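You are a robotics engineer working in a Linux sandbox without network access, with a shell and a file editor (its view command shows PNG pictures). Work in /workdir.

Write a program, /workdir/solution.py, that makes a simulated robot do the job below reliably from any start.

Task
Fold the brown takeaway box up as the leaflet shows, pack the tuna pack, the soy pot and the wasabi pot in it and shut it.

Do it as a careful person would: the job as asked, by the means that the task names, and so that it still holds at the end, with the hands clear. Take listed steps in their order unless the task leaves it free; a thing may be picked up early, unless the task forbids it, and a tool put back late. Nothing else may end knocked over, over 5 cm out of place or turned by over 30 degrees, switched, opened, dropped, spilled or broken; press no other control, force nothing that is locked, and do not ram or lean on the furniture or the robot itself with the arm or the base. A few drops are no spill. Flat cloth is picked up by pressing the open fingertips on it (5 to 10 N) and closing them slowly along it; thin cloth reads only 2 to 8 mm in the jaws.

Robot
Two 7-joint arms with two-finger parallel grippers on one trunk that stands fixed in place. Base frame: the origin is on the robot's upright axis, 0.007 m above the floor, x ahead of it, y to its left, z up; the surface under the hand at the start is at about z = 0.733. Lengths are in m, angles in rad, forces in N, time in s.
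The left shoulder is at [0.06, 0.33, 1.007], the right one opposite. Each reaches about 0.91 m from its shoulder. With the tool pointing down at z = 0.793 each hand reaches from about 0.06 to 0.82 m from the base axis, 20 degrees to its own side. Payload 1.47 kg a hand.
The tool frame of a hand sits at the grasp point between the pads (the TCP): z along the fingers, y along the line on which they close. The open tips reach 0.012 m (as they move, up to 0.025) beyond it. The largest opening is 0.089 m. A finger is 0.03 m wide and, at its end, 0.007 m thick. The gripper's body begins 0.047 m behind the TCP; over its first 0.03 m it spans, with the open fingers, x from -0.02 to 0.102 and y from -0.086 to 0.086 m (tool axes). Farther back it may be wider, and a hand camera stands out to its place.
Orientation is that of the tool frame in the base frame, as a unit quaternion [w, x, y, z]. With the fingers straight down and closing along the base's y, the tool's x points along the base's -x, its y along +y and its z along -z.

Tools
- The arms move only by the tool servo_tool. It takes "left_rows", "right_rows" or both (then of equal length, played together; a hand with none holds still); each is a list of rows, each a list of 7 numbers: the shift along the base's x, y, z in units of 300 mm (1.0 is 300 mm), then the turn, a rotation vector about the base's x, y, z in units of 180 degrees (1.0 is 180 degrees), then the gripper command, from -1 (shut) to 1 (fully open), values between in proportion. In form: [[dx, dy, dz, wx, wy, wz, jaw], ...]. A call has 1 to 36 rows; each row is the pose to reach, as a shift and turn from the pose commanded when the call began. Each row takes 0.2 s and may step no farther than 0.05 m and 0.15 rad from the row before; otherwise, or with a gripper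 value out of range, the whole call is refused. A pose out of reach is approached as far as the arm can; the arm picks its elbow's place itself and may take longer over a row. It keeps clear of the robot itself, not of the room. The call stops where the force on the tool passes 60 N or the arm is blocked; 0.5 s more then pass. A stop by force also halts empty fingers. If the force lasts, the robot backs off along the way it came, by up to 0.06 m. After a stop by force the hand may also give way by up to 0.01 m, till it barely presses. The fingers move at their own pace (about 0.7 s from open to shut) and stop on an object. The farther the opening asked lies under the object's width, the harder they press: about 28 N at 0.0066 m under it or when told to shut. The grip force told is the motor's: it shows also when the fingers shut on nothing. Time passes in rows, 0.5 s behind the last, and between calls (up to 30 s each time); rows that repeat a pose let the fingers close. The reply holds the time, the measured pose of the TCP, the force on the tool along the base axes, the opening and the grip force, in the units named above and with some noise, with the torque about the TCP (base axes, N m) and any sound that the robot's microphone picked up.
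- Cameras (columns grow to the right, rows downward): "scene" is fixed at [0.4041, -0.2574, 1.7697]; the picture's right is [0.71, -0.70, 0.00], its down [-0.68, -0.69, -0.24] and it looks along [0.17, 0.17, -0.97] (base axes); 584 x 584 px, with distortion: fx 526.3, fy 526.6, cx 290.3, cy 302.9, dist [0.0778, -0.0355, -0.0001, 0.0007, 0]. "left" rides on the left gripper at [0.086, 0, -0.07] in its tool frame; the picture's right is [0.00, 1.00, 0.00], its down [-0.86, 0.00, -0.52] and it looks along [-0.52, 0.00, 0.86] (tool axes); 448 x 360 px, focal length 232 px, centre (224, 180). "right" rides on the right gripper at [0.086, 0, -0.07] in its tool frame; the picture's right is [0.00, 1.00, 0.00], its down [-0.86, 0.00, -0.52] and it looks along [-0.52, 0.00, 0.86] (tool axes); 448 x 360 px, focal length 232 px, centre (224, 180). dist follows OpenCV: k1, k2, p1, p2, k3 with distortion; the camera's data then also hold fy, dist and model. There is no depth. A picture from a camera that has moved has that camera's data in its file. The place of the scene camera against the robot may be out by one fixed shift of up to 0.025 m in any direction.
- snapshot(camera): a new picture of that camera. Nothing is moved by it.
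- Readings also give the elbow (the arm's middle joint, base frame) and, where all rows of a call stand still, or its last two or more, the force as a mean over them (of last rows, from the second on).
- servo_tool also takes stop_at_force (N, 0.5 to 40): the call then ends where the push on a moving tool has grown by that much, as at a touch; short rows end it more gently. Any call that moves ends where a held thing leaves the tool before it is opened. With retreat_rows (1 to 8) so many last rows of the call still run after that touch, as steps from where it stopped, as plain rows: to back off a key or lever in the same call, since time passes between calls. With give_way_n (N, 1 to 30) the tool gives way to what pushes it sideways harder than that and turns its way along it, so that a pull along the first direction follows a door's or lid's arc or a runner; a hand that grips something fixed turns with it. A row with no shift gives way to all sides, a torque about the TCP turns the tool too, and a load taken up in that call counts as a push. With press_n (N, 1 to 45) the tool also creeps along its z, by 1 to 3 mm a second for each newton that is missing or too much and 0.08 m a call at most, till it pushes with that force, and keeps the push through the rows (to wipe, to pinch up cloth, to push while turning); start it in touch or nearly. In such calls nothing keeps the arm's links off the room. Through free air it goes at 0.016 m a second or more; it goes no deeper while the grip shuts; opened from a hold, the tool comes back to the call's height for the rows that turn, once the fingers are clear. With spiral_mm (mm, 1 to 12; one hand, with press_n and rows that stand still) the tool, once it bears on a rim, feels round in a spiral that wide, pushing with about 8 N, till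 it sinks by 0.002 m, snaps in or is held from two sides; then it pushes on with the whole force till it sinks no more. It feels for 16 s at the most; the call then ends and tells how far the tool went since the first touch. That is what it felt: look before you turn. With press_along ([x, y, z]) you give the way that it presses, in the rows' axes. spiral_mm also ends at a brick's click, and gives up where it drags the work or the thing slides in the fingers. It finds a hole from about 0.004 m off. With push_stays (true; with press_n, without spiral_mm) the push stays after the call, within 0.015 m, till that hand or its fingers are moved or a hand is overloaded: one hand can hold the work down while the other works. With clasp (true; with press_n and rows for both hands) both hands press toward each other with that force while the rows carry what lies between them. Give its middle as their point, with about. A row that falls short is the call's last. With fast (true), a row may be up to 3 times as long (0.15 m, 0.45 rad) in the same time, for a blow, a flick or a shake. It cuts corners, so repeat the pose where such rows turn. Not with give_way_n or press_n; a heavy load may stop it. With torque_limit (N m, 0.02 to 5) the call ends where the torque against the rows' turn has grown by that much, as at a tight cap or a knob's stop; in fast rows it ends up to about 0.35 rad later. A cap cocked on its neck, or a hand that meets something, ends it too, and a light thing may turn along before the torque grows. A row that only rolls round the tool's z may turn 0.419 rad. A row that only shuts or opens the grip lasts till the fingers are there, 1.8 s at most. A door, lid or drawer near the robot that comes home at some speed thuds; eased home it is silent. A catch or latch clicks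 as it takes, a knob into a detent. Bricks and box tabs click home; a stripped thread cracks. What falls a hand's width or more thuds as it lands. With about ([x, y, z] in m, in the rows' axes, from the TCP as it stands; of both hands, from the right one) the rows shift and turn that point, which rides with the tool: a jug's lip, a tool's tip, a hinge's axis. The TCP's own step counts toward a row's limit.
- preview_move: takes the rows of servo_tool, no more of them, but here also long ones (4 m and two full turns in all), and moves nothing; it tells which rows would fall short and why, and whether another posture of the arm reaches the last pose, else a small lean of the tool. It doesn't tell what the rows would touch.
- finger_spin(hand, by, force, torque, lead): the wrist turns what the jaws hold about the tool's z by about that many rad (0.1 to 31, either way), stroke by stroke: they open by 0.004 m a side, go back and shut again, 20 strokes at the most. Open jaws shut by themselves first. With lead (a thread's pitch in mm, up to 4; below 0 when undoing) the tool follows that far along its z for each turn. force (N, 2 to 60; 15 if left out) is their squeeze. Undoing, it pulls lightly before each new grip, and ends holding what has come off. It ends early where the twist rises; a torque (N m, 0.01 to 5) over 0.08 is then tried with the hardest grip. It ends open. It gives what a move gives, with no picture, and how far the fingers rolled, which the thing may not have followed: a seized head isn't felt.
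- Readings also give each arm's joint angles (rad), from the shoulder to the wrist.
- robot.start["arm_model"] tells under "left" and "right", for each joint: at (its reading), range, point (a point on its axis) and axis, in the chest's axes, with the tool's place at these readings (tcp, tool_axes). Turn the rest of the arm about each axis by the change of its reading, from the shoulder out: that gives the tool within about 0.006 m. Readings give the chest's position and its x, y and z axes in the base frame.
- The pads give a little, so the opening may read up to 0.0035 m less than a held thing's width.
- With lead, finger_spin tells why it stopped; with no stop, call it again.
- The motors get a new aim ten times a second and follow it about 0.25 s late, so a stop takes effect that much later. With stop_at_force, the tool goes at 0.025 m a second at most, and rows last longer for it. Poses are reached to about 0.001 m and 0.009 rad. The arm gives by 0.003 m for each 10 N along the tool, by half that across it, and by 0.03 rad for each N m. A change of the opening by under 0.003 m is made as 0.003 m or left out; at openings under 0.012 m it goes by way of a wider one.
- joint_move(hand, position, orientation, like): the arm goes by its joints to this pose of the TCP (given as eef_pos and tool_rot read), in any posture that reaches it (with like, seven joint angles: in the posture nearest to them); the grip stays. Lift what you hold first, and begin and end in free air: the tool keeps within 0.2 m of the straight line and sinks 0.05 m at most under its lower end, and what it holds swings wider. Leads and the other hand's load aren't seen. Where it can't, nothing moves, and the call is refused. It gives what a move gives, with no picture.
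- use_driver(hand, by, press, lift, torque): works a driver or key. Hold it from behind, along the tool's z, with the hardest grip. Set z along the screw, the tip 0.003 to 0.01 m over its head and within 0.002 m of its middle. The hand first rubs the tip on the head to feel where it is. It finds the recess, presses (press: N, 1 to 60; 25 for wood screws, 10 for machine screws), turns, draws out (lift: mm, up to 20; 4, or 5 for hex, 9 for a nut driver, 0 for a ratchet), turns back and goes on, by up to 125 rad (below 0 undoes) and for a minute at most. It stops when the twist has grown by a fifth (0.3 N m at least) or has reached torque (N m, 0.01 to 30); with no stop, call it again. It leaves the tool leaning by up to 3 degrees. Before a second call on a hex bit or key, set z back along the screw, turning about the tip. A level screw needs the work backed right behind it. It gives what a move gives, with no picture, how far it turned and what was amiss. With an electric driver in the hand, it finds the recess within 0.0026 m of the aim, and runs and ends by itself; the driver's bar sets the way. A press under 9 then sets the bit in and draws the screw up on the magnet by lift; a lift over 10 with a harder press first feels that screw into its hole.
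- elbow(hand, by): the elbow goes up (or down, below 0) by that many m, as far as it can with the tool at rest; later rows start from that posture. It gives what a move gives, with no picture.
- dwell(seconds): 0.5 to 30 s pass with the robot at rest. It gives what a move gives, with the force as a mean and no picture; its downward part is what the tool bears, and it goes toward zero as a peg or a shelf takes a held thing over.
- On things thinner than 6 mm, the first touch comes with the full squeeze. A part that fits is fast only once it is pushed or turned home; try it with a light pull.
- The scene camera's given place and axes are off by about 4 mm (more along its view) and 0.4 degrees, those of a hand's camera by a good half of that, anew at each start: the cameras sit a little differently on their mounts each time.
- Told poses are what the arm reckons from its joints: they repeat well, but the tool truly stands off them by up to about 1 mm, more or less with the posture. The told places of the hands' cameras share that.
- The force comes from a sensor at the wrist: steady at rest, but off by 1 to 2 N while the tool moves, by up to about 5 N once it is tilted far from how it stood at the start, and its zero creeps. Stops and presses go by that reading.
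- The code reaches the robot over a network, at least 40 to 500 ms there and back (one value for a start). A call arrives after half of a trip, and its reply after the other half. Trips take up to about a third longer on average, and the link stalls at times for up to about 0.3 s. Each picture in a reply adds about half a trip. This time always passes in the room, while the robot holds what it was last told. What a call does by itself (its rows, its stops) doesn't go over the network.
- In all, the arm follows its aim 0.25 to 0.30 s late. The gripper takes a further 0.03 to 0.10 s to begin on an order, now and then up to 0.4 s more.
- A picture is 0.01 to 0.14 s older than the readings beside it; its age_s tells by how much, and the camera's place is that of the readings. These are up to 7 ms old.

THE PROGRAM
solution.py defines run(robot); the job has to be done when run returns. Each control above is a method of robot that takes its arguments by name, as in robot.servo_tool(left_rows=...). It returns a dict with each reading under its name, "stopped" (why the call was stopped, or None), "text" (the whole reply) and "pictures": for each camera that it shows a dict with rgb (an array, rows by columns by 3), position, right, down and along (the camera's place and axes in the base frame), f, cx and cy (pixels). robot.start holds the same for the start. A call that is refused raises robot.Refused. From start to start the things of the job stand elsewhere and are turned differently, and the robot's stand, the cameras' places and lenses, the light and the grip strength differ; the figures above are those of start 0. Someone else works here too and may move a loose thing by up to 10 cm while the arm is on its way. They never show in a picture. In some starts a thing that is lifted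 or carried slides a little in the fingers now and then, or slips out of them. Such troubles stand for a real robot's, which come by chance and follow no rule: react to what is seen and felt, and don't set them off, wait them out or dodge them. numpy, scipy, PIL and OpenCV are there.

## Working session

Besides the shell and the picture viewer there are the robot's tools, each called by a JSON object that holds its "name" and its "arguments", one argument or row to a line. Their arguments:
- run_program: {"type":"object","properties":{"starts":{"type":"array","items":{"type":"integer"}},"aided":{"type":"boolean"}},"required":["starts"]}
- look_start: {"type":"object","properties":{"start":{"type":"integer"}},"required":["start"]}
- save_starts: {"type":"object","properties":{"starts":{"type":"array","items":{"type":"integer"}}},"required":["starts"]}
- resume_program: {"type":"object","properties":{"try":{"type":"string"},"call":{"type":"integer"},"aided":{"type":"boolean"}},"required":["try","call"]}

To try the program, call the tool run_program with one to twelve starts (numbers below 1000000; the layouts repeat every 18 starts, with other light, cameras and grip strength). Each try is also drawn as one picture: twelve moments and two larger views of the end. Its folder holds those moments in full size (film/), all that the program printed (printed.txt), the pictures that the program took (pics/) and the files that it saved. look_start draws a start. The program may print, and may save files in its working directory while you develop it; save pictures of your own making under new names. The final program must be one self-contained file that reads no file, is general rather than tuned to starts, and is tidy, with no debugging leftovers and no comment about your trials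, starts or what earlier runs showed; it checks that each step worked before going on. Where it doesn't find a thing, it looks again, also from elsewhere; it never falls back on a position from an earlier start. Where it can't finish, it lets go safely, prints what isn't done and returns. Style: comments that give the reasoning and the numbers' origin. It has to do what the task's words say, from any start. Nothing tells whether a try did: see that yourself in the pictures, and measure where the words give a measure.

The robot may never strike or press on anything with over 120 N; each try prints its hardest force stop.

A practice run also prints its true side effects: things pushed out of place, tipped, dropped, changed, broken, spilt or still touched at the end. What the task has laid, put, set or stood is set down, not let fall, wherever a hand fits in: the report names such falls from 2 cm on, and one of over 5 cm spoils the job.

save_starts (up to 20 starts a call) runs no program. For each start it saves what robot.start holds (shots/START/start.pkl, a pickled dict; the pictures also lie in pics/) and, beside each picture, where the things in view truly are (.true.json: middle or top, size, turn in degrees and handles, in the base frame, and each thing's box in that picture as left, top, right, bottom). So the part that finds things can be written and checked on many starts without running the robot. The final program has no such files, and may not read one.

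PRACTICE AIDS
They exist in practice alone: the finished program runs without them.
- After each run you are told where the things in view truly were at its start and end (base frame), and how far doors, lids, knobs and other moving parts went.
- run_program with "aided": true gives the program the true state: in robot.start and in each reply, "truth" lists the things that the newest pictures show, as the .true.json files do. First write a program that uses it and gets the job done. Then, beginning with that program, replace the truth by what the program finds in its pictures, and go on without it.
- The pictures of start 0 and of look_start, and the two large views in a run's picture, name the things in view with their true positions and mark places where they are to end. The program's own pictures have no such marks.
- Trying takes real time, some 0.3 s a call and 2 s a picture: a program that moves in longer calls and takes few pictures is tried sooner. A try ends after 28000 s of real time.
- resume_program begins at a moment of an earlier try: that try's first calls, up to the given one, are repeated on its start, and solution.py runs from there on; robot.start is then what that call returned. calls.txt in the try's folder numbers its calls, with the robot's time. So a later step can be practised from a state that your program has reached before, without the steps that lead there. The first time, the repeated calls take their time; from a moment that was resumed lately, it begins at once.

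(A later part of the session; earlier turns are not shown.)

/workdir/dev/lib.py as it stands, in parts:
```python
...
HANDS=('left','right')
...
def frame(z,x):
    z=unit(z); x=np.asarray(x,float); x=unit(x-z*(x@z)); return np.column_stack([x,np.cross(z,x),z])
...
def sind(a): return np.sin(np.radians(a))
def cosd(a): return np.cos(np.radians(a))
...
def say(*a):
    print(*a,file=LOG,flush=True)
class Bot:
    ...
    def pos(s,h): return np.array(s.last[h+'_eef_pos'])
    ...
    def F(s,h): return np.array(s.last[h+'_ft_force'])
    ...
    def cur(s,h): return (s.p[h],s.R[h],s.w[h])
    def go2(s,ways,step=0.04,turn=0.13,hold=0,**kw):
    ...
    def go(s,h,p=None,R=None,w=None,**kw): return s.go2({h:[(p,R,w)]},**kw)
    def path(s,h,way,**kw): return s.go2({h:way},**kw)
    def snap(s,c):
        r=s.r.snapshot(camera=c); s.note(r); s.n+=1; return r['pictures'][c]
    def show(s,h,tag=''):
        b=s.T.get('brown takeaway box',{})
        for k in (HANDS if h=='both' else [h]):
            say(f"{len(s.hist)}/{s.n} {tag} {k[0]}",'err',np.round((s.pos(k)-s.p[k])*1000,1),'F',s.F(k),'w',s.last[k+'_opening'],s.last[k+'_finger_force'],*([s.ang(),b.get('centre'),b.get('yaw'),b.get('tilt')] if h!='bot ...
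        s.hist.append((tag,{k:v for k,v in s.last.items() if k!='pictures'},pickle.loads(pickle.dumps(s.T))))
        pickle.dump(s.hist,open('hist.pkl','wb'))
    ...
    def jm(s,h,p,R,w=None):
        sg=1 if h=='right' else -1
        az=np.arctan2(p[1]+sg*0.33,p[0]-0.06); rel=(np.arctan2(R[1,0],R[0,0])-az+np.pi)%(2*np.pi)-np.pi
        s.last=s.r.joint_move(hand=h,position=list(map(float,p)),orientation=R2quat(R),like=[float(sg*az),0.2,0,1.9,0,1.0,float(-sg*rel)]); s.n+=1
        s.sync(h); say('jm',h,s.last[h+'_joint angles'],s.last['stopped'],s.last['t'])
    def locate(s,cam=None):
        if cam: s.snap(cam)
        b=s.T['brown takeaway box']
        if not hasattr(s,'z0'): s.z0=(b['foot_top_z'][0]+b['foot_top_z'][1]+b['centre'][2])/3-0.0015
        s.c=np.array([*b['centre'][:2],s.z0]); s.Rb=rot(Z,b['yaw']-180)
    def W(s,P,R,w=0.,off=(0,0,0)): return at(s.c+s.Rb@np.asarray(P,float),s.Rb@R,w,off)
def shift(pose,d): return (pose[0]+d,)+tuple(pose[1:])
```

```bash
cd /workdir && ./L
```

```text
runs/019_start1
0/4 peak 120 0 r err [ 0.5 -0.6  0.7] F [-0.6 -0.7  0.6] w 0.0 20.6 lf=121 [0.528, -0.129, 0.746] 178.0 0
1/5      rest r err [ 0.3 -0.7  0.4] F [-0.1  0.2 -0.1] w 0.0 20.2 lf=79 [0.528, -0.129, 0.746] 178.0 0
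2/6 peak 150 0 r err [ 0.4 -1.   1.2] F [ 0.7 -1.4  1.8] w 0.0 20.5 lf=144 [0.528, -0.129, 0.746] 178.0 0
3/7      rest r err [ 0.4 -0.8  0.5] F [ 0.   0.2 -0.1] w 0.0 20.3 lf=81 [0.528, -0.129, 0.746] 178.0 0
4/8 peak 150 0 r err [-0.  -1.6  1.5] F [ 0.9 -1.3  2.3] w 0.0 20.0 lf=143 [0.528, -0.129, 0.746] 178.0 0
5/9      rest r err [ 0.6 -1.1  0.5] F [-0.1  0.1  0. ] w 0.0 20.2 lf=81 [0.528, -0.129, 0.746] 178.0 0
6/10 peak 165 0 r err [ 0.7 -0.7  1.8] F [ 1.  -1.2  2.8] w 0.0 19.7 lf=159 [0.528, -0.129, 0.746] 178.0 0
7/11      rest r err [-0.1 -1.4  1. ] F [-0.1  0.1 -0.2] w 0.0 20.2 lf=88 [0.528, -0.129, 0.746] 178.0 0
8/12 peak 165 10 r err [ 0.6 -1.1  1.3] F [ 0.5 -1.   2.6] w 0.0 20.5 lf=159 [0.528, -0.129, 0.746] 178.0 0
9/14 held r err [ 0.4 -1.3  1.1] F [ 0.3 -0.2  2.1] w 0.0 20.1 lf=160 [0.528, -0.129, 0.746] 178.0 0
10/15      rest r err [ 0.3 -1.3  0.5] F [-0.2  0.1  0.1] w 0.0 20.5 lf=96 [0.528, -0.129, 0.746] 178.0 0
11/16 peak 180 0 r err [ 0.9 -0.7  3.2] F [ 0.2 -0.4  4.5] w 0.0 20.1 lf=172 [0.528, -0.129, 0.746] 178.0 0
12/17      rest r err [ 0.4 -1.4  0.5] F [-0.2  0.3  0. ] w 0.0 20.1 lf=100 [0.528, -0.129, 0.746] 178.0 0
13/18 peak 190 0 r err [ 0.9 -0.8  7.9] F [-5.1 -0.4 14.9] w 0.0 22.1 lf=172 [0.528, -0.129, 0.746] 178.0 0
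14/19      rest r err [-0.3 -0.9  1. ] F [0.1 0.1 0. ] w 0.0 20.6 lf=102 [0.528, -0.129, 0.746] 178.0 0
15/20 peak 190 0 r err [ 1.4 -0.8  7.9] F [-4.7  0.4 15.6] w 0.0 22.0 lf=172 [0.528, -0.129, 0.746] 178.0 0
16/21      rest r err [ 0.4 -1.2  0.6] F [-0.1  0.1  0. ] w 0.0 20.0 lf=102 [0.528, -0.129, 0.746] 178.0 0
17/22 peak 190 10 r err [ 1.4 -0.7  8. ] F [-4.5  0.3 15.8] w 0.0 22.3 lf=172 [0.528, -0.129, 0.746] 178.0 0
18/24 held r err [ 1.6 -1.   8. ] F [-4.2  0.1 15.6] w 0.0 22.1 lf=172 [0.528, -0.129, 0.746] 178.0 0
19/25      rest r err [ 0.2 -0.5  0.9] F [0.1 0.1 0. ] w 0.0 20.7 lf=104 [0.528, -0.129, 0.746] 178.0 0
20/26 peak 200 30 r err [ 2.2  0.  13. ] F [-8.3  2.7 25.5] w 0.0 21.7 lf=172 [0.528, -0.129, 0.746] 178.0 0
21/31 held r err [ 2.8 -0.6 13. ] F [-6.5  1.9 24.6] w 0.0 21.8 lf=172 [0.528, -0.129, 0.746] 178.0 0
22/32      rest r err [-0.1 -1.2  0.5] F [0.  0.1 0.1] w 0.0 20.5 lf=104 [0.528, -0.129, 0.746] 178.0 0
23/35      later r err [-0.1 -1.1  0.5] F [ 0.  -0.1  0.1] w 0.0 20.4 lf=104 [0.528, -0.129, 0.746] 178.0 0
```

```bash
cd /workdir
cat > dev/steps.py <<'EOF'
def tilted(toward,deg,cam): return frame(-Z*cosd(deg)-np.asarray(toward,float)*sind(deg),cam)
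RL45=tilted(Y,45,-Y); RR=frame(-Z,-Y); RH=tilted(-Y,20,-Y)
OTHER={'left':'right','right':'left'}
def ready(B):
    B.jm('right',[0.45,-0.33,1.0],frame(-Z,-Y)); B.jm('left',[0.42,0.1,1.0],frame(-Z,X-Y))
def J(B): say({h:B.last[h+'_joint angles'] for h in HANDS})
ZERO={'left':np.zeros(3),'right':np.zeros(3)}
def touch(B,h,x,y,R,w,off=(0,0,0),z=0.012):
    B.go(h,*B.W([x,y,z],R,w,off),hold=2); ZERO[h]=B.F(h); p=B.p[h]
    B.go(h,p-(z+0.01)*Z,step=0.0015,stop_at_force=2)
    return z+B.p[h][2]-p[2]
def lean(B,want,n=2):
    for i in range(n):
        B.go2({h:[(B.p[h]+(f+B.F(h)-ZERO[h])/1700,)] for h,f in want.items()},step=0.005,hold=2)
def hold(B,h,x,y,R,w=0.03,f=20):
    touch(B,h,x,y,R,w,z=0.022); lean(B,{h:-f*Z})
def peel(B,h,H,n,r,cam,push=20,down=30,top=70,tag=''):
    H=np.array([*H,0.]); nw=B.Rb@n; o=OTHER[h]
    R=tilted(n,8,cam); w=0.03; off=(0,np.sign(R[:,1]@n)*w/2,0)
    E=H+n*(r+0.005)
    B.go(h,*B.W(E+0.07*Z,R,w,off))
    dz=touch(B,h,*E[:2],R,w,off,z=0.006)
    B.go(h,B.p[h]-0.007*nw,step=0.004,hold=1)
    lean(B,{h:-push*nw,o:push*nw*0.8-down*Z},3); B.show('both',tag+' push')
    D=(B.pos(h)-B.p[h])@nw; q=r-D; p=B.p[h]
    B.path(h,[(p+q*(cosd(a)-1)*nw+q*sind(a)*Z,) for a in np.linspace(0,30,7)],step=0.004); B.show(h,tag+' 30')
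    aa=np.linspace(30,top,7)
    B.go2({h:[(p+q*(cosd(a)-1)*nw+q*sind(a)*Z,) for a in aa],o:[(B.p[o]-nw*push*0.8/1700*(1-cosd(a)),) for a in aa]},step=0.006,hold=5); B.show('both',tag+' top')
    B.go2({h:[(p+(r+0.012)*(cosd(top)*nw+sind(top)*Z)-q*nw,)],o:[(B.p[o]-nw*push*0.8/1700*cosd(top),)]},step=0.008,hold=2); B.show('both',tag+' free')
def bend(B,h,H,n,r,cam,peak,wait=4,tag=''):
    H=np.array([*H,0.]); R=tilted(n,10,cam); off=(0,-np.sign(R[:,1]@n)*0.007,0); q=0.72*r
    def P(s,z): return B.W(H+n*s+Z*z,R,0.,off)
    def O(a): return P(q*cosd(a)+0.0015*sind(a),0.0015+q*sind(a)-0.0015*cosd(a))
    aa=np.linspace(30,peak,12)
    B.path(h,[P(r+0.015,r+0.015),P(r+0.015,0.008)])
    B.path(h,[P(q,0.01)]+[O(a) for a in aa],step=0.008,hold=int(wait*5)); B.show('both',tag+' peak')
    B.path(h,[O(a) for a in np.linspace(peak,60,5)]+[P(0.025,r+0.02)],step=0.015); B.show(h,tag+' rest')
def ear(B,h,sx,sy,R,peak=140,tag=''):
    hx,hy=np.abs(R[:2,:2])@[0.015,0.007]; q=0.042
    def P(u,v,z=0.03): return B.W([sx*(0.091+u),sy*(0.088+v),z],R)
    def O(a): return P(-q*sind(a)+hx*np.clip(2*cosd(a),-1,1),q*cosd(a)+(hy+0.0015)*np.clip(2*sind(a),0,1))
    B.path(h,[P(hx+0.02,q,0.08),P(hx+0.02,q)])
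    B.path(h,[O(a) for a in np.linspace(0,peak,14)],step=0.01,hold=20); B.show(h,tag+' peak')
    B.path(h,[O(a) for a in np.linspace(peak,70,5)]+[shift(O(70),0.05*Z)],step=0.02); B.show(h,tag+' rest')
def up(B,h,d=0.04): B.go(h,B.pos(h)+d*Z)
def sides(B):
    B.go2({'left':[B.W([0.04,0,0.15],RL45,0.03)],'right':[B.W([-0.13,-0.03,0.15],RR,0.03)]})
    for s in (-1,1):
        hold(B,'left',-0.04*s,0,RL45)
        peel(B,'right',(0.0865*s,0.),s*X,0.0515,-Y,tag='side'); B.locate()
        bend(B,'right',(0.0865*s,-0.02),s*X,0.0515,-Y,140,tag='side')
        B.go2({'left':[(B.pos('left')+0.03*Z,),B.W([0.04*s,0,0.04],RL45,0.03)],'right':[B.W([0.12*s,-0.11,0.09],RR),B.W([0.14,-0.11,0.09],RR)]}); B.locate()
def ears(B):
    hold(B,'left',0,0.04,RL45,w=0.06)
    for s in (1,-1): B.locate(); ear(B,'right',s,-1,tilted(-Y,10,-Y),tag='back ear')
    RE=tilted(Y,10,X)
    up(B,'left'); B.go('left',*B.W([0,0.13,0.1],RL45,0.06))
    B.go2({'left':[B.W([0.05,0.15,0.1],RE)],'right':[B.W([0,-0.04,0.09],RH,0.06)]})
    hold(B,'right',0,-0.04,RH,w=0.06)
    for s in (1,-1): B.locate(); ear(B,'left',s,1,RE,tag='front ear')
EOF
cat > dev/e7.py <<'EOF'
def run(robot):
    B=Bot(robot); B.locate(); ready(B)
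    sides(B); ears(B); J(B); B.snap('scene'); B.snap('right'); B.show('right')
EOF
cat dev/lib.py dev/steps.py dev/e7.py > solution.py
```

```text
(no output)
```

{"name": "run_program", "arguments": {
  "starts": [1],
  "aided": true
}}

```text
start 1: the program ran to its end; ended at 182 s after 72 calls; force stops 0; side effects: takeaway is still touched; picture: runs/020_start1/film.png
truly, at the start (base frame, m): brown takeaway box middle [0.523, -0.13, 0.746], turned 177.0 degrees; tuna pack middle [0.501, 0.191, 0.758], turned 39.0 degrees; brown takeaway box inside top [0.523, -0.132, 0.747], turned 177.0 degrees; soy pot middle [0.457, 0.244, 0.759], turned 39.0 degrees; wasabi pot middle [0.412, 0.3, 0.759], turned 39.0 degrees; grinder nut middle [0.415, 0.442, 0.911], turned -87.0 degrees; grinder head middle [0.415, 0.442, 0.88], turned -87.0 degrees; brown takeaway box right side middle [0.411, -0.125, 0.746], turned to 0.0 degrees (shut 90.0, open 0.0); grinder barrel middle [0.415, 0.442, 0.816], turned -87.0 degrees; brown takeaway box right back ear middle [0.406, -0.241, 0.746], turned to 0.1 degrees (shut 90.0, open 0.0); brown takeaway box back wall middle [0.518, -0.247, 0.746], turned to 0.0 degrees (shut 90.0, open 0.0); brown takeaway box right front ear middle [0.417, -0.007, 0.746], turned to -0.0 degrees (shut 90.0, open 0.0); order tray middle [0.457, 0.244, 0.748], turned 39.0 degrees; brown takeaway box front wall middle [0.529, -0.013, 0.746], turned to 0.1 degrees (shut 90.0, open 0.0); grinder foot middle [0.415, 0.442, 0.828], turned -87.0 degrees; brown takeaway box wall top middle [0.531, 0.016, 0.746], turned to 0.0 degrees (shut 90.0, open 0.0)
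truly, at the end (base frame, m): brown takeaway box middle [0.525, -0.129, 0.746], turned 178.0 degrees; tuna pack middle [0.501, 0.191, 0.758], turned 39.0 degrees; brown takeaway box inside top [0.525, -0.131, 0.747], turned 178.0 degrees; soy pot middle [0.457, 0.244, 0.759], turned 39.0 degrees; wasabi pot middle [0.412, 0.3, 0.759], turned 39.0 degrees; brown takeaway box right front ear middle [0.463, -0.033, 0.778], turned to 79.5 degrees (shut 90.0, open 0.0); brown takeaway box back wall middle [0.521, -0.246, 0.746], turned to 0.0 degrees (shut 90.0, open 0.0); brown takeaway box right back ear middle [0.455, -0.221, 0.778], turned to 77.4 degrees (shut 90.0, open 0.0); brown takeaway box right side middle [0.432, -0.126, 0.771], turned to 74.3 degrees (shut 90.0, open 0.0); brown takeaway box front wall middle [0.529, -0.012, 0.746], turned to 0.0 degrees (shut 90.0, open 0.0); brown takeaway box wall top middle [0.53, 0.017, 0.746], turned to -0.0 degrees (shut 90.0, open 0.0); brown takeaway box left side middle [0.637, -0.133, 0.746], turned to 0.0 degrees (shut 90.0, open 0.0); brown takeaway box left back ear middle [0.633, -0.25, 0.746], turned to 0.0 degrees (shut 90.0, open 0.0); brown takeaway box inner wall middle [0.531, 0.045, 0.746], turned to -0.0 degrees (shut 90.0, open 0.0); brown takeaway box lid middle [0.517, -0.358, 0.746], turned to -0.0 degrees (shut 90.0, open 0.0); brown takeaway box left front ear middle [0.641, -0.016, 0.746], turned to 0.0 degrees (shut 90.0, open 0.0)
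truly, parts that move: brown takeaway box right side turns from 90 (shut) to 0 (open) degrees: 0 at the start, 0 to 134.5 on the way, 74.3 at the end; brown takeaway box right back ear turns from 90 (shut) to 0 (open) degrees: 0.1 at the start, -0.6 to 135 on the way, 77.4 at the end; brown takeaway box back wall turns from 90 (shut) to 0 (open) degrees: 0 at the start, 0 to 0 on the way, 0 at the end; brown takeaway box right front ear turns from 90 (shut) to 0 (open) degrees: -0 at the start, -0.6 to 137.3 on the way, 79.5 at the end; brown takeaway box front wall turns from 90 (shut) to 0 (open) degrees: 0.1 at the start, 0 to 0.1 on the way, 0 at the end; brown takeaway box wall top turns from 90 (shut) to 0 (open) degrees: 0 at the start, 0 to 0 on the way, -0 at the end; brown takeaway box right lid wing turns from 90 (shut) to 0 (open) degrees: 0 at the start, 0 to 0 on the way, 0 at the end; brown takeaway box lid turns from 90 (shut) to 0 (open) degrees: -0 at the start, -0 to -0 on the way, -0 at the end
```

```bash
cd /workdir && ./L
```

```text
runs/020_start1
jm right [-0.009, -0.288, 0.009, 2.243, 0.003, 1.187, 1.569] None 5.6
jm left [0.576, -0.159, -0.007, 2.117, -0.003, 1.185, -0.211] None 9.1
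   ! 7 ['stopped in row 3 (left hand): the held thing left the tool; the commanded pose is now the measured one']
0/15 side push l err [16.7 -6.4 36.6] F [11.3 -1.5 29.1] w 0.0315 5.6
0/15 side push r err [-11.5   1.2  -5.2] F [-18.5   1.8  -0.1] w 0.0332 9.1  [0.525, -0.131, 0.746] 177.0 0
1/16 side 30 r err [-10.7   1.   -3.4] F [-19.6   1.    4.4] w 0.0336 10.3 rs=27 [0.525, -0.131, 0.746] 177.0 0
2/17 side top l err [11.3 -6.1 36.7] F [ 2.2  3.3 33.3] w 0.0309 3.7
2/17 side top r err [-1.7  0.6  5.5] F [-8.3 -2.6 13.4] w 0.0313 4.4 rs=75 [0.525, -0.131, 0.746] 177.0 0
3/18 side free l err [ 9.3 -6.3 36.9] F [-1.2  4.6 34.8] w 0.0313 4.2
3/18 side free r err [-0.2  0.1  0. ] F [-0.2  0.1 -0.3] w 0.03 0.1 rs=38 [0.525, -0.131, 0.746] 177.0 0
4/21 side peak l err [ 9.9 -6.6 36.9] F [-0.7  4.1 34.3] w 0.0313 5.4
4/21 side peak r err [-0.4  0.4  1.1] F [-4.8  0.3  1.9] w 0.0 22.9 rs=134 [0.526, -0.131, 0.746] 177.0 0
5/22 side rest r err [1.2 0.4 0.1] F [-0.2  0.2 -0.2] w 0.0 22.5 rs=78 [0.526, -0.131, 0.746] 177.0 0
   ! 23 ['stopped in row 4 (left hand): the held thing left the tool; the commanded pose is now the measured one']
6/35 side push l err [ -4.7 -11.6  28.4] F [-12.7   1.5  32. ] w 0.0319 7.9
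6/35 side push r err [ 0.4 -0.1  0.5] F [ 0.  -0.2 -0.1] w 0.03 0.0 rs=78 [0.524, -0.131, 0.746] 178.0 0
7/36 side 30 r err [0.6 0.2 0.4] F [ 0.  -0.1 -0.2] w 0.03 0.1 rs=78 [0.525, -0.131, 0.746] 178.0 0
8/37 side top l err [  0.7 -11.6  28.8] F [-5.1 -2.2 28.3] w 0.03 2.3
8/37 side top r err [ 0.6 -0.1  0.2] F [0.1 0.  0.1] w 0.03 0.0 rs=78 [0.525, -0.131, 0.746] 178.0 0
9/38 side free l err [  3.5 -11.6  28.8] F [-2.4 -3.6 28.6] w 0.0292 0.5
9/38 side free r err [ 0.5  0.1 -0.2] F [-0.2 -0.2 -0.1] w 0.03 0.0 rs=78 [0.525, -0.131, 0.746] 178.0 0
10/41 side peak l err [  3.4 -11.4  28.8] F [-2.8 -3.1 28.6] w 0.0296 2.5
10/41 side peak r err [ 0.1 -0.2  0.3] F [ 0.2 -0.1  0.1] w 0.0 22.2 rs=78 [0.525, -0.131, 0.746] 178.0 0
11/42 side rest r err [ 0.3 -0.6  0.7] F [ 0.2 -0.1  0. ] w 0.0 22.6 rs=78 [0.525, -0.131, 0.746] 178.0 0
   ! 43 ['stopped in row 4 (left hand): the held thing left the tool; the commanded pose is now the measured one']
12/50 back ear peak r err [-0.   0.1 -0.1] F [-0.1  0.2 -0.1] w 0.0 22.6 rs=78 [0.525, -0.13, 0.746] 178.0 0
13/51 back ear rest r err [-0.2 -0.1 -0.1] F [-0.1  0.2 -0.2] w 0.0 22.9 rs=78 [0.525, -0.13, 0.746] 178.0 0
14/53 back ear peak r err [-0.4 -0.7  0.2] F [ 0.2 -0.4  0.2] w 0.0 22.9 rbe=135 rs=75 [0.525, -0.13, 0.746] 178.0 0
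15/54 back ear rest r err [-0.2 -0.4 -0.3] F [ 0.   0.1 -0.1] w 0.0 22.0 rbe=77 rs=75 [0.525, -0.13, 0.746] 178.0 0
   ! 55 ['stopped in row 2 (left hand): the held thing left the tool; the commanded pose is now the measured one']
16/65 front ear peak l err [-0.2 -0.4 -0. ] F [0.  0.2 0.8] w 0.0 23.5 rbe=77 rs=75 [0.525, -0.129, 0.746] 178.0 0
17/66 front ear rest l err [-0.2  0.2 -0. ] F [0.  0.5 0.5] w 0.0 23.2 rbe=77 rs=75 [0.525, -0.129, 0.746] 178.0 0
18/69 front ear peak l err [-0.   0.1  0.5] F [0.5 0.5 0.7] w 0.0 22.9 rbe=77 rfe=137 rs=74 [0.525, -0.129, 0.746] 178.0 0
19/70 front ear rest l err [-0.6  0.2 -0. ] F [0.2 0.2 0.4] w 0.0 22.3 rbe=77 rfe=80 rs=74 [0.525, -0.129, 0.746] 178.0 0
{'left': [0.777, 0.291, -0.124, 2.065, 0.272, 0.7, 0.428], 'right': [-0.065, 0.379, 0.302, 2.241, 0.483, 0.497, 1.393]}
20/72  r err [ 3.8  0.5 10.3] F [-2.1 -0.3 19.5] w 0.0611 6.0 rbe=77 rfe=80 rs=74 [0.525, -0.129, 0.746] 178.0 0
```

```bash
cd /workdir && cat > dev/e8.py <<'EOF'
def run(robot):
    B=Bot(robot); B.locate(); ready(B)
    B.go2({'left':[B.W([-0.04,0,0.15],RL45,0.03)],'right':[B.W([0.13,-0.1,0.15],RR,0.03)]})
    hold(B,'left',-0.03,0,RL45,f=30); L=B.cur('left'); h='right'; n=X
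    for name,R,w,oo in [('pad8',tilted(n,8,-Y),0.03,(0,-0.015,0)),('pad3.5',tilted(n,3.5,-Y),0.06,(0,-0.03,0)),('back0',tilted(n,0,-Y),0.,(0,0.007,0)),('back-12',tilted(n,-12,-Y),0.,(0,0.007,0)),('narrow',tilted(n,0,X),0.,(-0.015,0,0))]:
        for push in (6,25):
            B.locate(); nw=B.Rb@n
            B.go(h,*B.W([0.143,0,0.03],R,w,oo))
            dz=touch(B,h,0.143,0,R,w,oo,z=0.006)
            B.go(h,B.p[h]-0.008*nw-0.001*Z,step=0.004,hold=1)
            for k in (0.3,0.6,1,1,1):
                f=-push*k*nw-2*Z+B.F(h)-ZERO[h]
                B.go2({h:[(B.p[h]+(f+Z*0.4*(f@nw))/1700,)],'left':[shift(L,nw*push*k*0.7/1700)]},step=0.005,hold=2)
            F0=B.F(h)-ZERO[h]; out=[]
            for i in range(10):
                B.go(h,B.p[h]+0.0015*Z,hold=1); F=B.F(h)-ZERO[h]; a=B.T['left side']['now']
                out.append(f'{a:.0f}:{F[2]:.1f}/{F@nw:.1f}')
                if a>11 or F@nw<1: break
            say(name,push,'dz %.1f'%(dz*1000),F0,' '.join(out))
            B.go2({h:[(B.pos(h)+0.01*nw+0.005*Z,)],'left':[L]},step=0.01)
EOF
cat dev/lib.py dev/steps.py dev/e8.py > solution.py; cat > L <<'EOF'
#!/bin/bash
n=$(ls runs | tail -1 | cut -c1-3); for d in runs/${n}_*; do echo $d; grep -v -e 'held thing' -e '^jm' $d/log.txt | grep -e "${1:-.}" | cut -c1-${2:-220}; done
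EOF
```

```text
(no output)
```

{"name": "run_program", "arguments": {
  "starts": [1,19,64],
  "aided": true
}}

```text
start 1: the program ran to its end; ended at 273 s after 190 calls; force stops 0; side effects: takeaway is still touched; picture: runs/021_start1/film.png
truly, at the start (base frame, m): brown takeaway box middle [0.523, -0.13, 0.746], turned 177.0 degrees; tuna pack middle [0.501, 0.191, 0.758], turned 39.0 degrees; brown takeaway box inside top [0.523, -0.132, 0.747], turned 177.0 degrees; soy pot middle [0.457, 0.244, 0.759], turned 39.0 degrees; wasabi pot middle [0.412, 0.3, 0.759], turned 39.0 degrees; grinder nut middle [0.415, 0.442, 0.911], turned -87.0 degrees; grinder head middle [0.415, 0.442, 0.88], turned -87.0 degrees; brown takeaway box right side middle [0.411, -0.125, 0.746], turned to 0.0 degrees (shut 90.0, open 0.0); grinder barrel middle [0.415, 0.442, 0.816], turned -87.0 degrees; brown takeaway box right back ear middle [0.406, -0.241, 0.746], turned to 0.1 degrees (shut 90.0, open 0.0); brown takeaway box back wall middle [0.518, -0.247, 0.746], turned to 0.0 degrees (shut 90.0, open 0.0); brown takeaway box right front ear middle [0.417, -0.007, 0.746], turned to -0.0 degrees (shut 90.0, open 0.0); order tray middle [0.457, 0.244, 0.748], turned 39.0 degrees; brown takeaway box front wall middle [0.529, -0.013, 0.746], turned to 0.1 degrees (shut 90.0, open 0.0); grinder foot middle [0.415, 0.442, 0.828], turned -87.0 degrees; brown takeaway box wall top middle [0.531, 0.016, 0.746], turned to 0.0 degrees (shut 90.0, open 0.0)
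truly, at the end (base frame, m): brown takeaway box middle [0.394, -0.146, 0.746], turned -173.0 degrees; tuna pack middle [0.501, 0.191, 0.758], turned 39.0 degrees; brown takeaway box inside top [0.394, -0.148, 0.747], turned -173.0 degrees; soy pot middle [0.457, 0.244, 0.759], turned 39.0 degrees; wasabi pot middle [0.412, 0.3, 0.759], turned 39.0 degrees; brown takeaway box left side middle [0.505, -0.132, 0.746], turned to 0.0 degrees (shut 90.0, open 0.0); brown takeaway box left front ear middle [0.49, -0.015, 0.746], turned to 0.0 degrees (shut 90.0, open 0.0); brown takeaway box left back ear middle [0.52, -0.248, 0.746], turned to 0.0 degrees (shut 90.0, open 0.0); brown takeaway box front wall middle [0.379, -0.03, 0.746], turned to 0.0 degrees (shut 90.0, open 0.0); brown takeaway box wall top middle [0.376, -0.001, 0.746], turned to -0.0 degrees (shut 90.0, open 0.0); brown takeaway box back wall middle [0.409, -0.263, 0.746], turned to -0.0 degrees (shut 90.0, open 0.0); brown takeaway box inner wall middle [0.372, 0.027, 0.746], turned to -0.0 degrees (shut 90.0, open 0.0); brown takeaway box right side middle [0.283, -0.161, 0.746], turned to 0.0 degrees (shut 90.0, open 0.0); brown takeaway box right front ear middle [0.268, -0.044, 0.746], turned to 0.0 degrees (shut 90.0, open 0.0); brown takeaway box right back ear middle [0.298, -0.276, 0.746], turned to 0.0 degrees (shut 90.0, open 0.0); brown takeaway box left lid wing middle [0.525, -0.364, 0.746], turned to 0.0 degrees (shut 90.0, open 0.0)
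truly, parts that move: brown takeaway box right side turns from 90 (shut) to 0 (open) degrees: 0 at the start, 0 to 0 on the way, 0 at the end; brown takeaway box right back ear turns from 90 (shut) to 0 (open) degrees: 0.1 at the start, 0 to 0.1 on the way, 0 at the end; brown takeaway box back wall turns from 90 (shut) to 0 (open) degrees: 0 at the start, 0 to 0 on the way, -0 at the end; brown takeaway box right front ear turns from 90 (shut) to 0 (open) degrees: -0 at the start, -0 to -0 on the way, 0 at the end; brown takeaway box front wall turns from 90 (shut) to 0 (open) degrees: 0.1 at the start, 0 to 0.1 on the way, 0 at the end; brown takeaway box wall top turns from 90 (shut) to 0 (open) degrees: 0 at the start, 0 to 0 on the way, -0 at the end; brown takeaway box right lid wing turns from 90 (shut) to 0 (open) degrees: 0 at the start, 0 to 0 on the way, 0 at the end; brown takeaway box lid turns from 90 (shut) to 0 (open) degrees: -0 at the start, -0 to -0 on the way, -0 at the end

start 19: the program ran to its end; ended at 248 s after 185 calls; force stops 0; side effects: takeaway left side is still touched; picture: runs/021_start19/film.png
truly, at the start (base frame, m): brown takeaway box middle [0.523, -0.13, 0.746], turned 177.0 degrees; tuna pack middle [0.501, 0.191, 0.758], turned 39.0 degrees; brown takeaway box inside top [0.523, -0.132, 0.747], turned 177.0 degrees; soy pot middle [0.457, 0.244, 0.759], turned 39.0 degrees; wasabi pot middle [0.412, 0.3, 0.759], turned 39.0 degrees; grinder nut middle [0.415, 0.442, 0.911], turned -87.0 degrees; grinder head middle [0.415, 0.442, 0.88], turned -87.0 degrees; brown takeaway box right side middle [0.411, -0.125, 0.746], turned to 0.0 degrees (shut 90.0, open 0.0); order tray middle [0.457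, 0.244, 0.748], turned 39.0 degrees; brown takeaway box right front ear middle [0.417, -0.007, 0.746], turned to -0.0 degrees (shut 90.0, open 0.0); grinder barrel middle [0.415, 0.442, 0.816], turned -87.0 degrees; brown takeaway box right back ear middle [0.406, -0.241, 0.746], turned to 0.1 degrees (shut 90.0, open 0.0); brown takeaway box front wall middle [0.529, -0.013, 0.746], turned to 0.1 degrees (shut 90.0, open 0.0); brown takeaway box wall top middle [0.531, 0.016, 0.746], turned to 0.0 degrees (shut 90.0, open 0.0); brown takeaway box inner wall middle [0.532, 0.044, 0.746], turned to 0.0 degrees (shut 90.0, open 0.0); brown takeaway box back wall middle [0.518, -0.247, 0.746], turned to 0.0 degrees (shut 90.0, open 0.0)
truly, at the end (base frame, m): brown takeaway box middle [0.375, -0.162, 0.746], turned -175.0 degrees; tuna pack middle [0.501, 0.191, 0.758], turned 39.0 degrees; brown takeaway box inside top [0.375, -0.164, 0.747], turned -175.0 degrees; soy pot middle [0.457, 0.244, 0.759], turned 39.0 degrees; wasabi pot middle [0.412, 0.3, 0.759], turned 39.0 degrees; brown takeaway box left side middle [0.487, -0.153, 0.746], turned to 0.0 degrees (shut 90.0, open 0.0); brown takeaway box left front ear middle [0.477, -0.036, 0.746], turned to 0.0 degrees (shut 90.0, open 0.0); brown takeaway box left back ear middle [0.496, -0.269, 0.746], turned to 0.0 degrees (shut 90.0, open 0.0); brown takeaway box front wall middle [0.365, -0.045, 0.746], turned to 0.0 degrees (shut 90.0, open 0.0); brown takeaway box wall top middle [0.363, -0.017, 0.746], turned to -0.0 degrees (shut 90.0, open 0.0); brown takeaway box inner wall middle [0.36, 0.012, 0.746], turned to -0.0 degrees (shut 90.0, open 0.0); brown takeaway box back wall middle [0.385, -0.279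, 0.746], turned to -0.0 degrees (shut 90.0, open 0.0); brown takeaway box right side middle [0.263, -0.172, 0.746], turned to 0.9 degrees (shut 90.0, open 0.0); brown takeaway box left lid wing middle [0.496, -0.385, 0.746], turned to 0.0 degrees (shut 90.0, open 0.0); brown takeaway box right front ear middle [0.253, -0.054, 0.746], turned to 0.0 degrees (shut 90.0, open 0.0); brown takeaway box lid middle [0.394, -0.391, 0.746], turned to 0.0 degrees (shut 90.0, open 0.0)
truly, parts that move: brown takeaway box right side turns from 90 (shut) to 0 (open) degrees: 0 at the start, 0 to 1 on the way, 0.9 at the end; brown takeaway box right front ear turns from 90 (shut) to 0 (open) degrees: -0 at the start, -0 to -0 on the way, 0 at the end; brown takeaway box right back ear turns from 90 (shut) to 0 (open) degrees: 0.1 at the start, 0 to 0.1 on the way, 0 at the end; brown takeaway box front wall turns from 90 (shut) to 0 (open) degrees: 0.1 at the start, 0 to 0.1 on the way, 0 at the end; brown takeaway box wall top turns from 90 (shut) to 0 (open) degrees: 0 at the start, 0 to 0 on the way, -0 at the end; brown takeaway box inner wall turns from 90 (shut) to 0 (open) degrees: 0 at the start, 0 to 0 on the way, -0 at the end; brown takeaway box back wall turns from 90 (shut) to 0 (open) degrees: 0 at the start, 0 to 0.3 on the way, -0 at the end; brown takeaway box right lid wing turns from 90 (shut) to 0 (open) degrees: 0 at the start, 0 to 0 on the way, 0 at the end

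start 64: the program ran to its end; ended at 236 s after 186 calls; force stops 0; side effects: takeaway is still touched; picture: runs/021_start64/film.png
truly, at the start (base frame, m): brown takeaway box middle [0.492, -0.196, 0.746], turned -180.0 degrees; tuna pack middle [0.492, 0.07, 0.759], turned 14.0 degrees; brown takeaway box inside top [0.492, -0.198, 0.747], turned -180.0 degrees; soy pot middle [0.476, 0.136, 0.759], turned 14.0 degrees; wasabi pot middle [0.459, 0.204, 0.759], turned 14.0 degrees; brown takeaway box back wall middle [0.493, -0.314, 0.746], turned to 0.0 degrees (shut 90.0, open 0.0); brown takeaway box left back ear middle [0.605, -0.313, 0.746], turned to 0.1 degrees (shut 90.0, open 0.0); brown takeaway box right back ear middle [0.381, -0.313, 0.746], turned to 0.1 degrees (shut 90.0, open 0.0); brown takeaway box left side middle [0.605, -0.196, 0.746], turned to 0.0 degrees (shut 90.0, open 0.0); brown takeaway box right side middle [0.38, -0.196, 0.746], turned to 0.0 degrees (shut 90.0, open 0.0); brown takeaway box lid middle [0.493, -0.426, 0.746], turned to -0.0 degrees (shut 90.0, open 0.0); grinder nut middle [0.461, 0.352, 0.902], turned -87.0 degrees; brown takeaway box left lid wing middle [0.595, -0.429, 0.746], turned to 0.0 degrees (shut 90.0, open 0.0); brown takeaway box right lid wing middle [0.391, -0.429, 0.746], turned to 0.0 degrees (shut 90.0, open 0.0); grinder head middle [0.461, 0.352, 0.873], turned -87.0 degrees; brown takeaway box front wall middle [0.492, -0.079, 0.746], turned to 0.1 degrees (shut 90.0, open 0.0)
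truly, at the end (base frame, m): brown takeaway box middle [0.361, -0.216, 0.746], turned -172.0 degrees; tuna pack middle [0.492, 0.07, 0.759], turned 14.0 degrees; brown takeaway box inside top [0.361, -0.217, 0.747], turned -172.0 degrees; soy pot middle [0.476, 0.136, 0.759], turned 14.0 degrees; wasabi pot middle [0.459, 0.204, 0.759], turned 14.0 degrees; brown takeaway box left side middle [0.472, -0.2, 0.746], turned to -0.0 degrees (shut 90.0, open 0.0); brown takeaway box left front ear middle [0.455, -0.083, 0.746], turned to 0.0 degrees (shut 90.0, open 0.0); brown takeaway box left back ear middle [0.488, -0.315, 0.746], turned to 0.0 degrees (shut 90.0, open 0.0); brown takeaway box front wall middle [0.344, -0.099, 0.746], turned to -0.0 degrees (shut 90.0, open 0.0); brown takeaway box wall top middle [0.34, -0.071, 0.746], turned to 0.0 degrees (shut 90.0, open 0.0); brown takeaway box back wall middle [0.377, -0.332, 0.746], turned to -0.0 degrees (shut 90.0, open 0.0); brown takeaway box inner wall middle [0.336, -0.043, 0.746], turned to -0.0 degrees (shut 90.0, open 0.0); brown takeaway box right side middle [0.249, -0.231, 0.746], turned to 0.0 degrees (shut 90.0, open 0.0); brown takeaway box right front ear middle [0.233, -0.115, 0.746], turned to -0.0 degrees (shut 90.0, open 0.0); brown takeaway box left lid wing middle [0.494, -0.432, 0.746], turned to 0.0 degrees (shut 90.0, open 0.0); brown takeaway box lid middle [0.393, -0.443, 0.746], turned to 0.0 degrees (shut 90.0, open 0.0)
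truly, parts that move: brown takeaway box back wall turns from 90 (shut) to 0 (open) degrees: 0 at the start, 0 to 0 on the way, -0 at the end; brown takeaway box left back ear turns from 90 (shut) to 0 (open) degrees: 0.1 at the start, 0 to 0.1 on the way, 0 at the end; brown takeaway box right back ear turns from 90 (shut) to 0 (open) degrees: 0.1 at the start, 0 to 0.1 on the way, 0 at the end; brown takeaway box left side turns from 90 (shut) to 0 (open) degrees: 0 at the start, 0 to 0.4 on the way, -0 at the end; brown takeaway box right side turns from 90 (shut) to 0 (open) degrees: 0 at the start, 0 to 0 on the way, 0 at the end; brown takeaway box lid turns from 90 (shut) to 0 (open) degrees: -0 at the start, -0 to -0 on the way, 0 at the end; brown takeaway box left lid wing turns from 90 (shut) to 0 (open) degrees: 0 at the start, 0 to 0 on the way, 0 at the end; brown takeaway box right lid wing turns from 90 (shut) to 0 (open) degrees: 0 at the start, 0 to 0 on the way, 0 at the end
```

```bash
cd /workdir && ./L
```

```text
runs/021_start1
pad8 6 dz 1.3 [ 4.5 -0.4  2.4] 0:0.4/3.8 0:-0.1/2.7 1:-0.8/3.0 3:-1.1/3.0 1:0.0/0.0
pad8 25 dz 1.5 [ 6.3 -0.7  9.9] -0:7.9/5.3 -0:6.8/4.5 -0:4.8/3.2 -0:3.7/2.4 -0:2.9/1.8 -0:-0.1/0.1
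pad3.5 6 dz 0.7 [2.6 0.6 2.6] -0:1.2/3.3 -0:-0.1/2.8 -0:-1.5/2.0 -0:-1.3/1.7 -0:-1.2/1.7 -0:-0.9/1.1 -0:-1.2/1.8 -0:-1.1/1.3 -0:-0.8/1.8 -0:-1.2/1.5
pad3.5 25 dz 1.0 [16.4 -1.3  5.4] -0:3.6/16.3 -0:2.3/16.4 -0:0.9/15.6 -0:-0.6/14.6 -0:-2.6/14.9 -0:-3.6/14.5 -0:-6.3/14.5 -0:-7.2/14.2 -0:-8.3/14.6 -0:-8.8/14.5
back0 6 dz 0.4 [1.8 0.1 3.9] 0:2.7/1.5 0:0.1/0.3
back0 25 dz 0.6 [21.8  0.4  4. ] -0:1.0/21.5 -0:-0.4/21.3 -0:-2.9/20.6 -0:-4.4/20.9 -0:-5.9/21.0 -0:-7.6/20.6 -0:-9.2/21.2 -0:-10.1/21.6 -0:-11.2/22.0 -0:-12.4/21.8
back-12 6 dz 17.0 [6.  0.8 2.2] -0:-1.0/6.3 -0:-2.5/6.5 -0:-5.8/7.2 -0:-6.8/7.2 -0:-9.9/7.0 -0:-11.2/6.7 -0:-12.4/6.3 -0:-15.2/6.3 -0:-16.5/6.5 -0:-18.7/6.7
back-12 25 dz 10.2 [22.4  1.9  2.3] -0:0.9/22.9 -0:-2.4/23.6 -0:-3.9/23.5 -0:-6.2/23.0 -0:-8.0/23.4 -0:-9.0/23.7 -0:-10.6/24.4 -0:-11.7/24.2 -0:-12.6/25.0 -0:-14.1/25.1
narrow 6 dz 7.2 [5.8 0.7 2.3] 0:-0.2/6.5 0:-1.4/7.3 0:-3.4/7.2 0:-4.1/7.6 0:-4.7/7.3 0:-4.6/6.9 0:-4.9/6.9 0:-5.4/6.8 0:-4.6/6.6 0:-4.5/6.3
narrow 25 dz 7.5 [22.8  2.2  2.4] 0:-0.2/23.6 0:-1.7/23.7 0:-3.0/23.7 0:-4.8/24.5 0:-5.9/25.1 0:-7.2/25.4 0:-8.4/25.9 0:-9.6/26.4 0:-10.6/26.1 0:-11.9/26.5
runs/021_start19
pad8 6 dz 0.6 [ 5.2 -0.3  2.8] -0:0.9/4.2 0:-0.2/3.9 1:-0.8/2.6 2:-1.0/2.8 3:-1.2/3.0 4:-1.5/3.0 5:-1.8/3.4 6:-1.9/3.4 7:-1.9/3.2 7:-2.3/3.2
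pad8 25 dz 0.6 [ 5.6 -0.5  9.4] -0:8.3/5.2 -0:6.4/4.0 -0:5.4/3.2 -0:4.4/2.7 -0:2.6/1.6 -0:0.7/0.5
pad3.5 6 dz 0.5 [3.4 0.2 3.7] -0:2.7/3.1 -0:-0.1/3.2 0:-1.4/1.9 0:-1.6/1.6 0:-1.8/1.8 0:-1.8/1.7 0:-0.4/0.1
pad3.5 25 dz 0.4 [17.9 -0.4  5.9] -0:4.4/17.6 -0:2.1/17.5 -0:0.8/17.3 -0:-0.6/17.2 -0:-2.8/16.1 -0:-4.7/16.6 -0:-5.9/16.2 -0:-6.9/15.3 -0:-8.5/15.8 -0:-9.5/16.0
back0 6 dz 0.1 [2.4 0.1 3.6] -0:0.8/0.5
back0 25 dz -0.1 [21.6 -0.1  4.1] -0:1.5/21.1 -0:0.5/20.3 -0:-2.2/19.8 -0:-3.1/18.8 -0:-6.0/18.9 -0:-6.8/18.9 -0:-8.0/19.0 -0:-9.2/19.3 -0:-10.2/19.5 -0:-11.4/19.9
back-12 6 dz 13.8 [ 3.9 -0.3  3. ] -0:-0.2/5.2 -0:-1.8/5.0 -0:-4.3/5.4 -0:-5.9/5.4 -0:-7.3/5.8 -0:-10.3/6.2 -0:-11.6/5.9 -0:-13.0/6.3 0:-14.8/6.6 0:-15.7/6.9
back-12 25 dz 12.1 [24.7  2.3  0.6] -0:-2.4/26.3 -0:-4.3/27.6 -0:-7.2/28.2 -0:-8.3/27.9 0:-11.0/28.0 0:-11.5/27.0 0:-13.5/27.6 0:-14.3/27.5 0:-14.9/27.6 0:-17.0/28.4
narrow 6 dz 3.0 [5.1 0.1 2.9] 0:0.1/5.4 0:-1.2/5.7 0:-1.9/5.4 0:0.0/0.2
narrow 25 dz 5.4 [22.7  1.   2.5] -0:1.1/22.9 -0:-0.1/21.7 -0:-1.3/21.1 0:-5.2/21.7 -0:-6.8/22.2 -0:-8.1/22.4 -0:-8.8/23.0 -0:-9.6/23.2 -0:-5.0/15.1 -0:-6.6/15.4
runs/021_start64
pad8 6 dz 0.6 [ 3.9 -0.4  3.4] -0:1.1/3.7 0:0.1/3.0 0:0.2/0.2
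pad8 25 dz 0.5 [ 4.3 -0.7 10.4] -0:8.8/2.6 -0:6.9/3.1 -0:5.1/1.5 -0:3.7/1.7 0:2.8/0.9
pad3.5 6 dz 0.1 [3.4 0.3 3.4] 0:1.3/4.2 0:-0.9/4.0 -0:-1.8/4.1 -0:-2.5/4.2 -0:-2.5/3.8 -0:-2.5/3.7 -0:-2.5/3.9 -0:-2.5/3.7 -0:-2.3/3.6 -0:-2.2/3.4
pad3.5 25 dz 0.2 [16.4 -1.4  6.1] -0:4.6/15.8 -0:4.0/13.9 -0:0.9/14.4 -0:-0.6/14.2 -0:-1.9/13.7 -0:-4.5/13.3 -0:-5.4/13.1 -0:-6.5/12.9 -0:-7.2/13.1 -0:-8.1/12.9
back0 6 dz -0.2 [1.7 0.1 3.3] -0:0.6/0.4
back0 25 dz -0.4 [21.   1.2  4.4] -0:1.4/20.5 -0:0.2/19.5 -0:-0.7/19.4 -0:-2.6/18.7 -0:-3.5/19.6 -0:-5.4/19.3 -0:-6.7/19.7 -0:-7.2/19.9 -0:-8.6/19.9 -0:-9.7/20.0
back-12 6 dz 15.3 [5.8 1.1 2. ] -0:-1.2/6.1 -0:-1.0/4.9 -0:-3.1/4.9 -0:-6.6/5.4 -0:-8.0/5.7 -0:-11.7/6.6 -0:-13.5/6.9 -0:-15.3/6.8 -0:-18.3/6.2 -0:-19.7/6.8
back-12 25 dz 9.0 [23.   0.7  2.7] -0:1.5/22.8 -0:-1.5/23.4 -0:-2.9/22.8 -0:-5.8/22.9 -0:-6.7/23.4 -0:-7.5/23.1 -0:-8.5/23.1 -0:-9.9/23.0 -0:-12.2/23.2 -0:-13.2/23.8
narrow 6 dz 4.1 [5.4 1.  2.8] 0:0.7/6.4 0:-0.9/6.5 0:-2.4/7.2 0:-2.8/6.8 0:-2.3/6.3 0:-1.8/5.6 0:-1.9/5.4 0:-1.4/5.3 -0:-1.6/4.8 -0:-0.7/4.5
narrow 25 dz 5.1 [22.6  1.9  2.8] -0:1.1/22.9 -0:-0.5/23.0 -0:-2.2/23.4 -0:-3.0/23.3 -0:-4.9/23.8 -0:-5.8/23.4 -0:-6.8/24.0 -0:-8.1/24.5 -0:-8.2/24.2 -0:-8.4/24.2
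```

View /workdir/runs/021_start19/film.png

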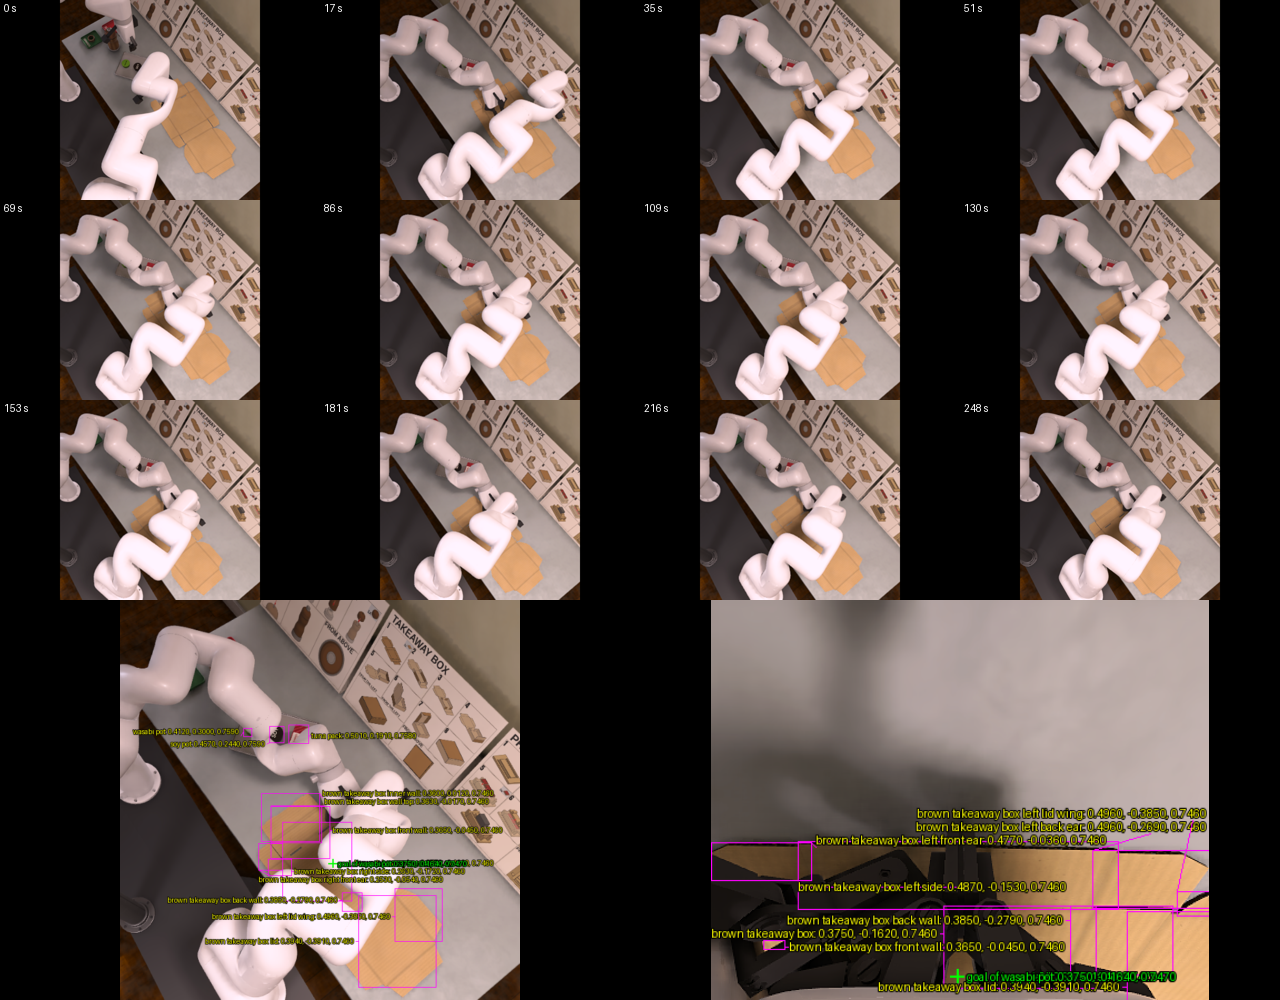

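```bash
cd /workdir && cat > dev/e8.py <<'EOF'
def run(robot):
    B=Bot(robot); B.locate(); ready(B)
    B.go2({'left':[B.W([-0.04,0,0.15],RL45,0.03)],'right':[B.W([0.13,-0.1,0.15],RR,0.03)]})
    h='right'; n=X
    for name,R,w,oo in [('pad8',tilted(n,8,-Y),0.03,(0,-0.015,0)),('pad3',tilted(n,3,-Y),0.07,(0,-0.035,0)),('back0',tilted(n,0,-Y),0.,(0,0.007,0)),('back+4',tilted(n,4,-Y),0.,(0,0.007,0)),('back-4',tilted(n,-4,-Y),0.,(0,0.007,0)),('narrow',tilted(n,0,X),0.,(-0.015,0,0))]:
        for d in (0.004,0.011):
            B.locate(); hold(B,'left',-0.05,0,RL45,f=30); L=B.cur('left')
            B.locate(); nw=B.Rb@n
            B.go(h,*B.W([0.143,0,0.03],R,w,oo))
            dz=touch(B,h,0.143,0,R,w,oo,z=0.006); p0=B.pos(h); Ft=B.F(h)[2]
            B.go(h,B.p[h]-0.005*nw,step=0.004,hold=1)
            B.go2({h:[(B.p[h]-d*nw-0.35*d*Z,)],'left':[shift(L,nw*d*0.6-0.5*d*Z)]},step=0.003,hold=2)
            F0=B.F(h)-ZERO[h]; out=[]; e=(B.pos(h)-p0)*1000; c=B.c; B.locate()
            for i in range(14):
                B.go(h,B.p[h]+0.0015*Z,hold=1); F=B.F(h)-ZERO[h]; a=B.T['left side']['now']
                out.append(f'{a:.0f}:{F[2]:.1f}/{F@nw:.1f}')
                if a>11 or F@nw<1: break
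            say(name,d,'dz %.1f Ft %.1f'%(dz*1000,Ft),e.round(1),'slid %.0f'%((B.c-c)[0]*1000),F0,' '.join(out[-4:]))
            B.go2({h:[(B.pos(h)+0.01*nw+0.005*Z,),(None,)],'left':[L,(B.pos('left')+0.01*Z,)]},step=0.01)
EOF
cat dev/lib.py dev/steps.py dev/e8.py > solution.py
```

```text
(no output)
```

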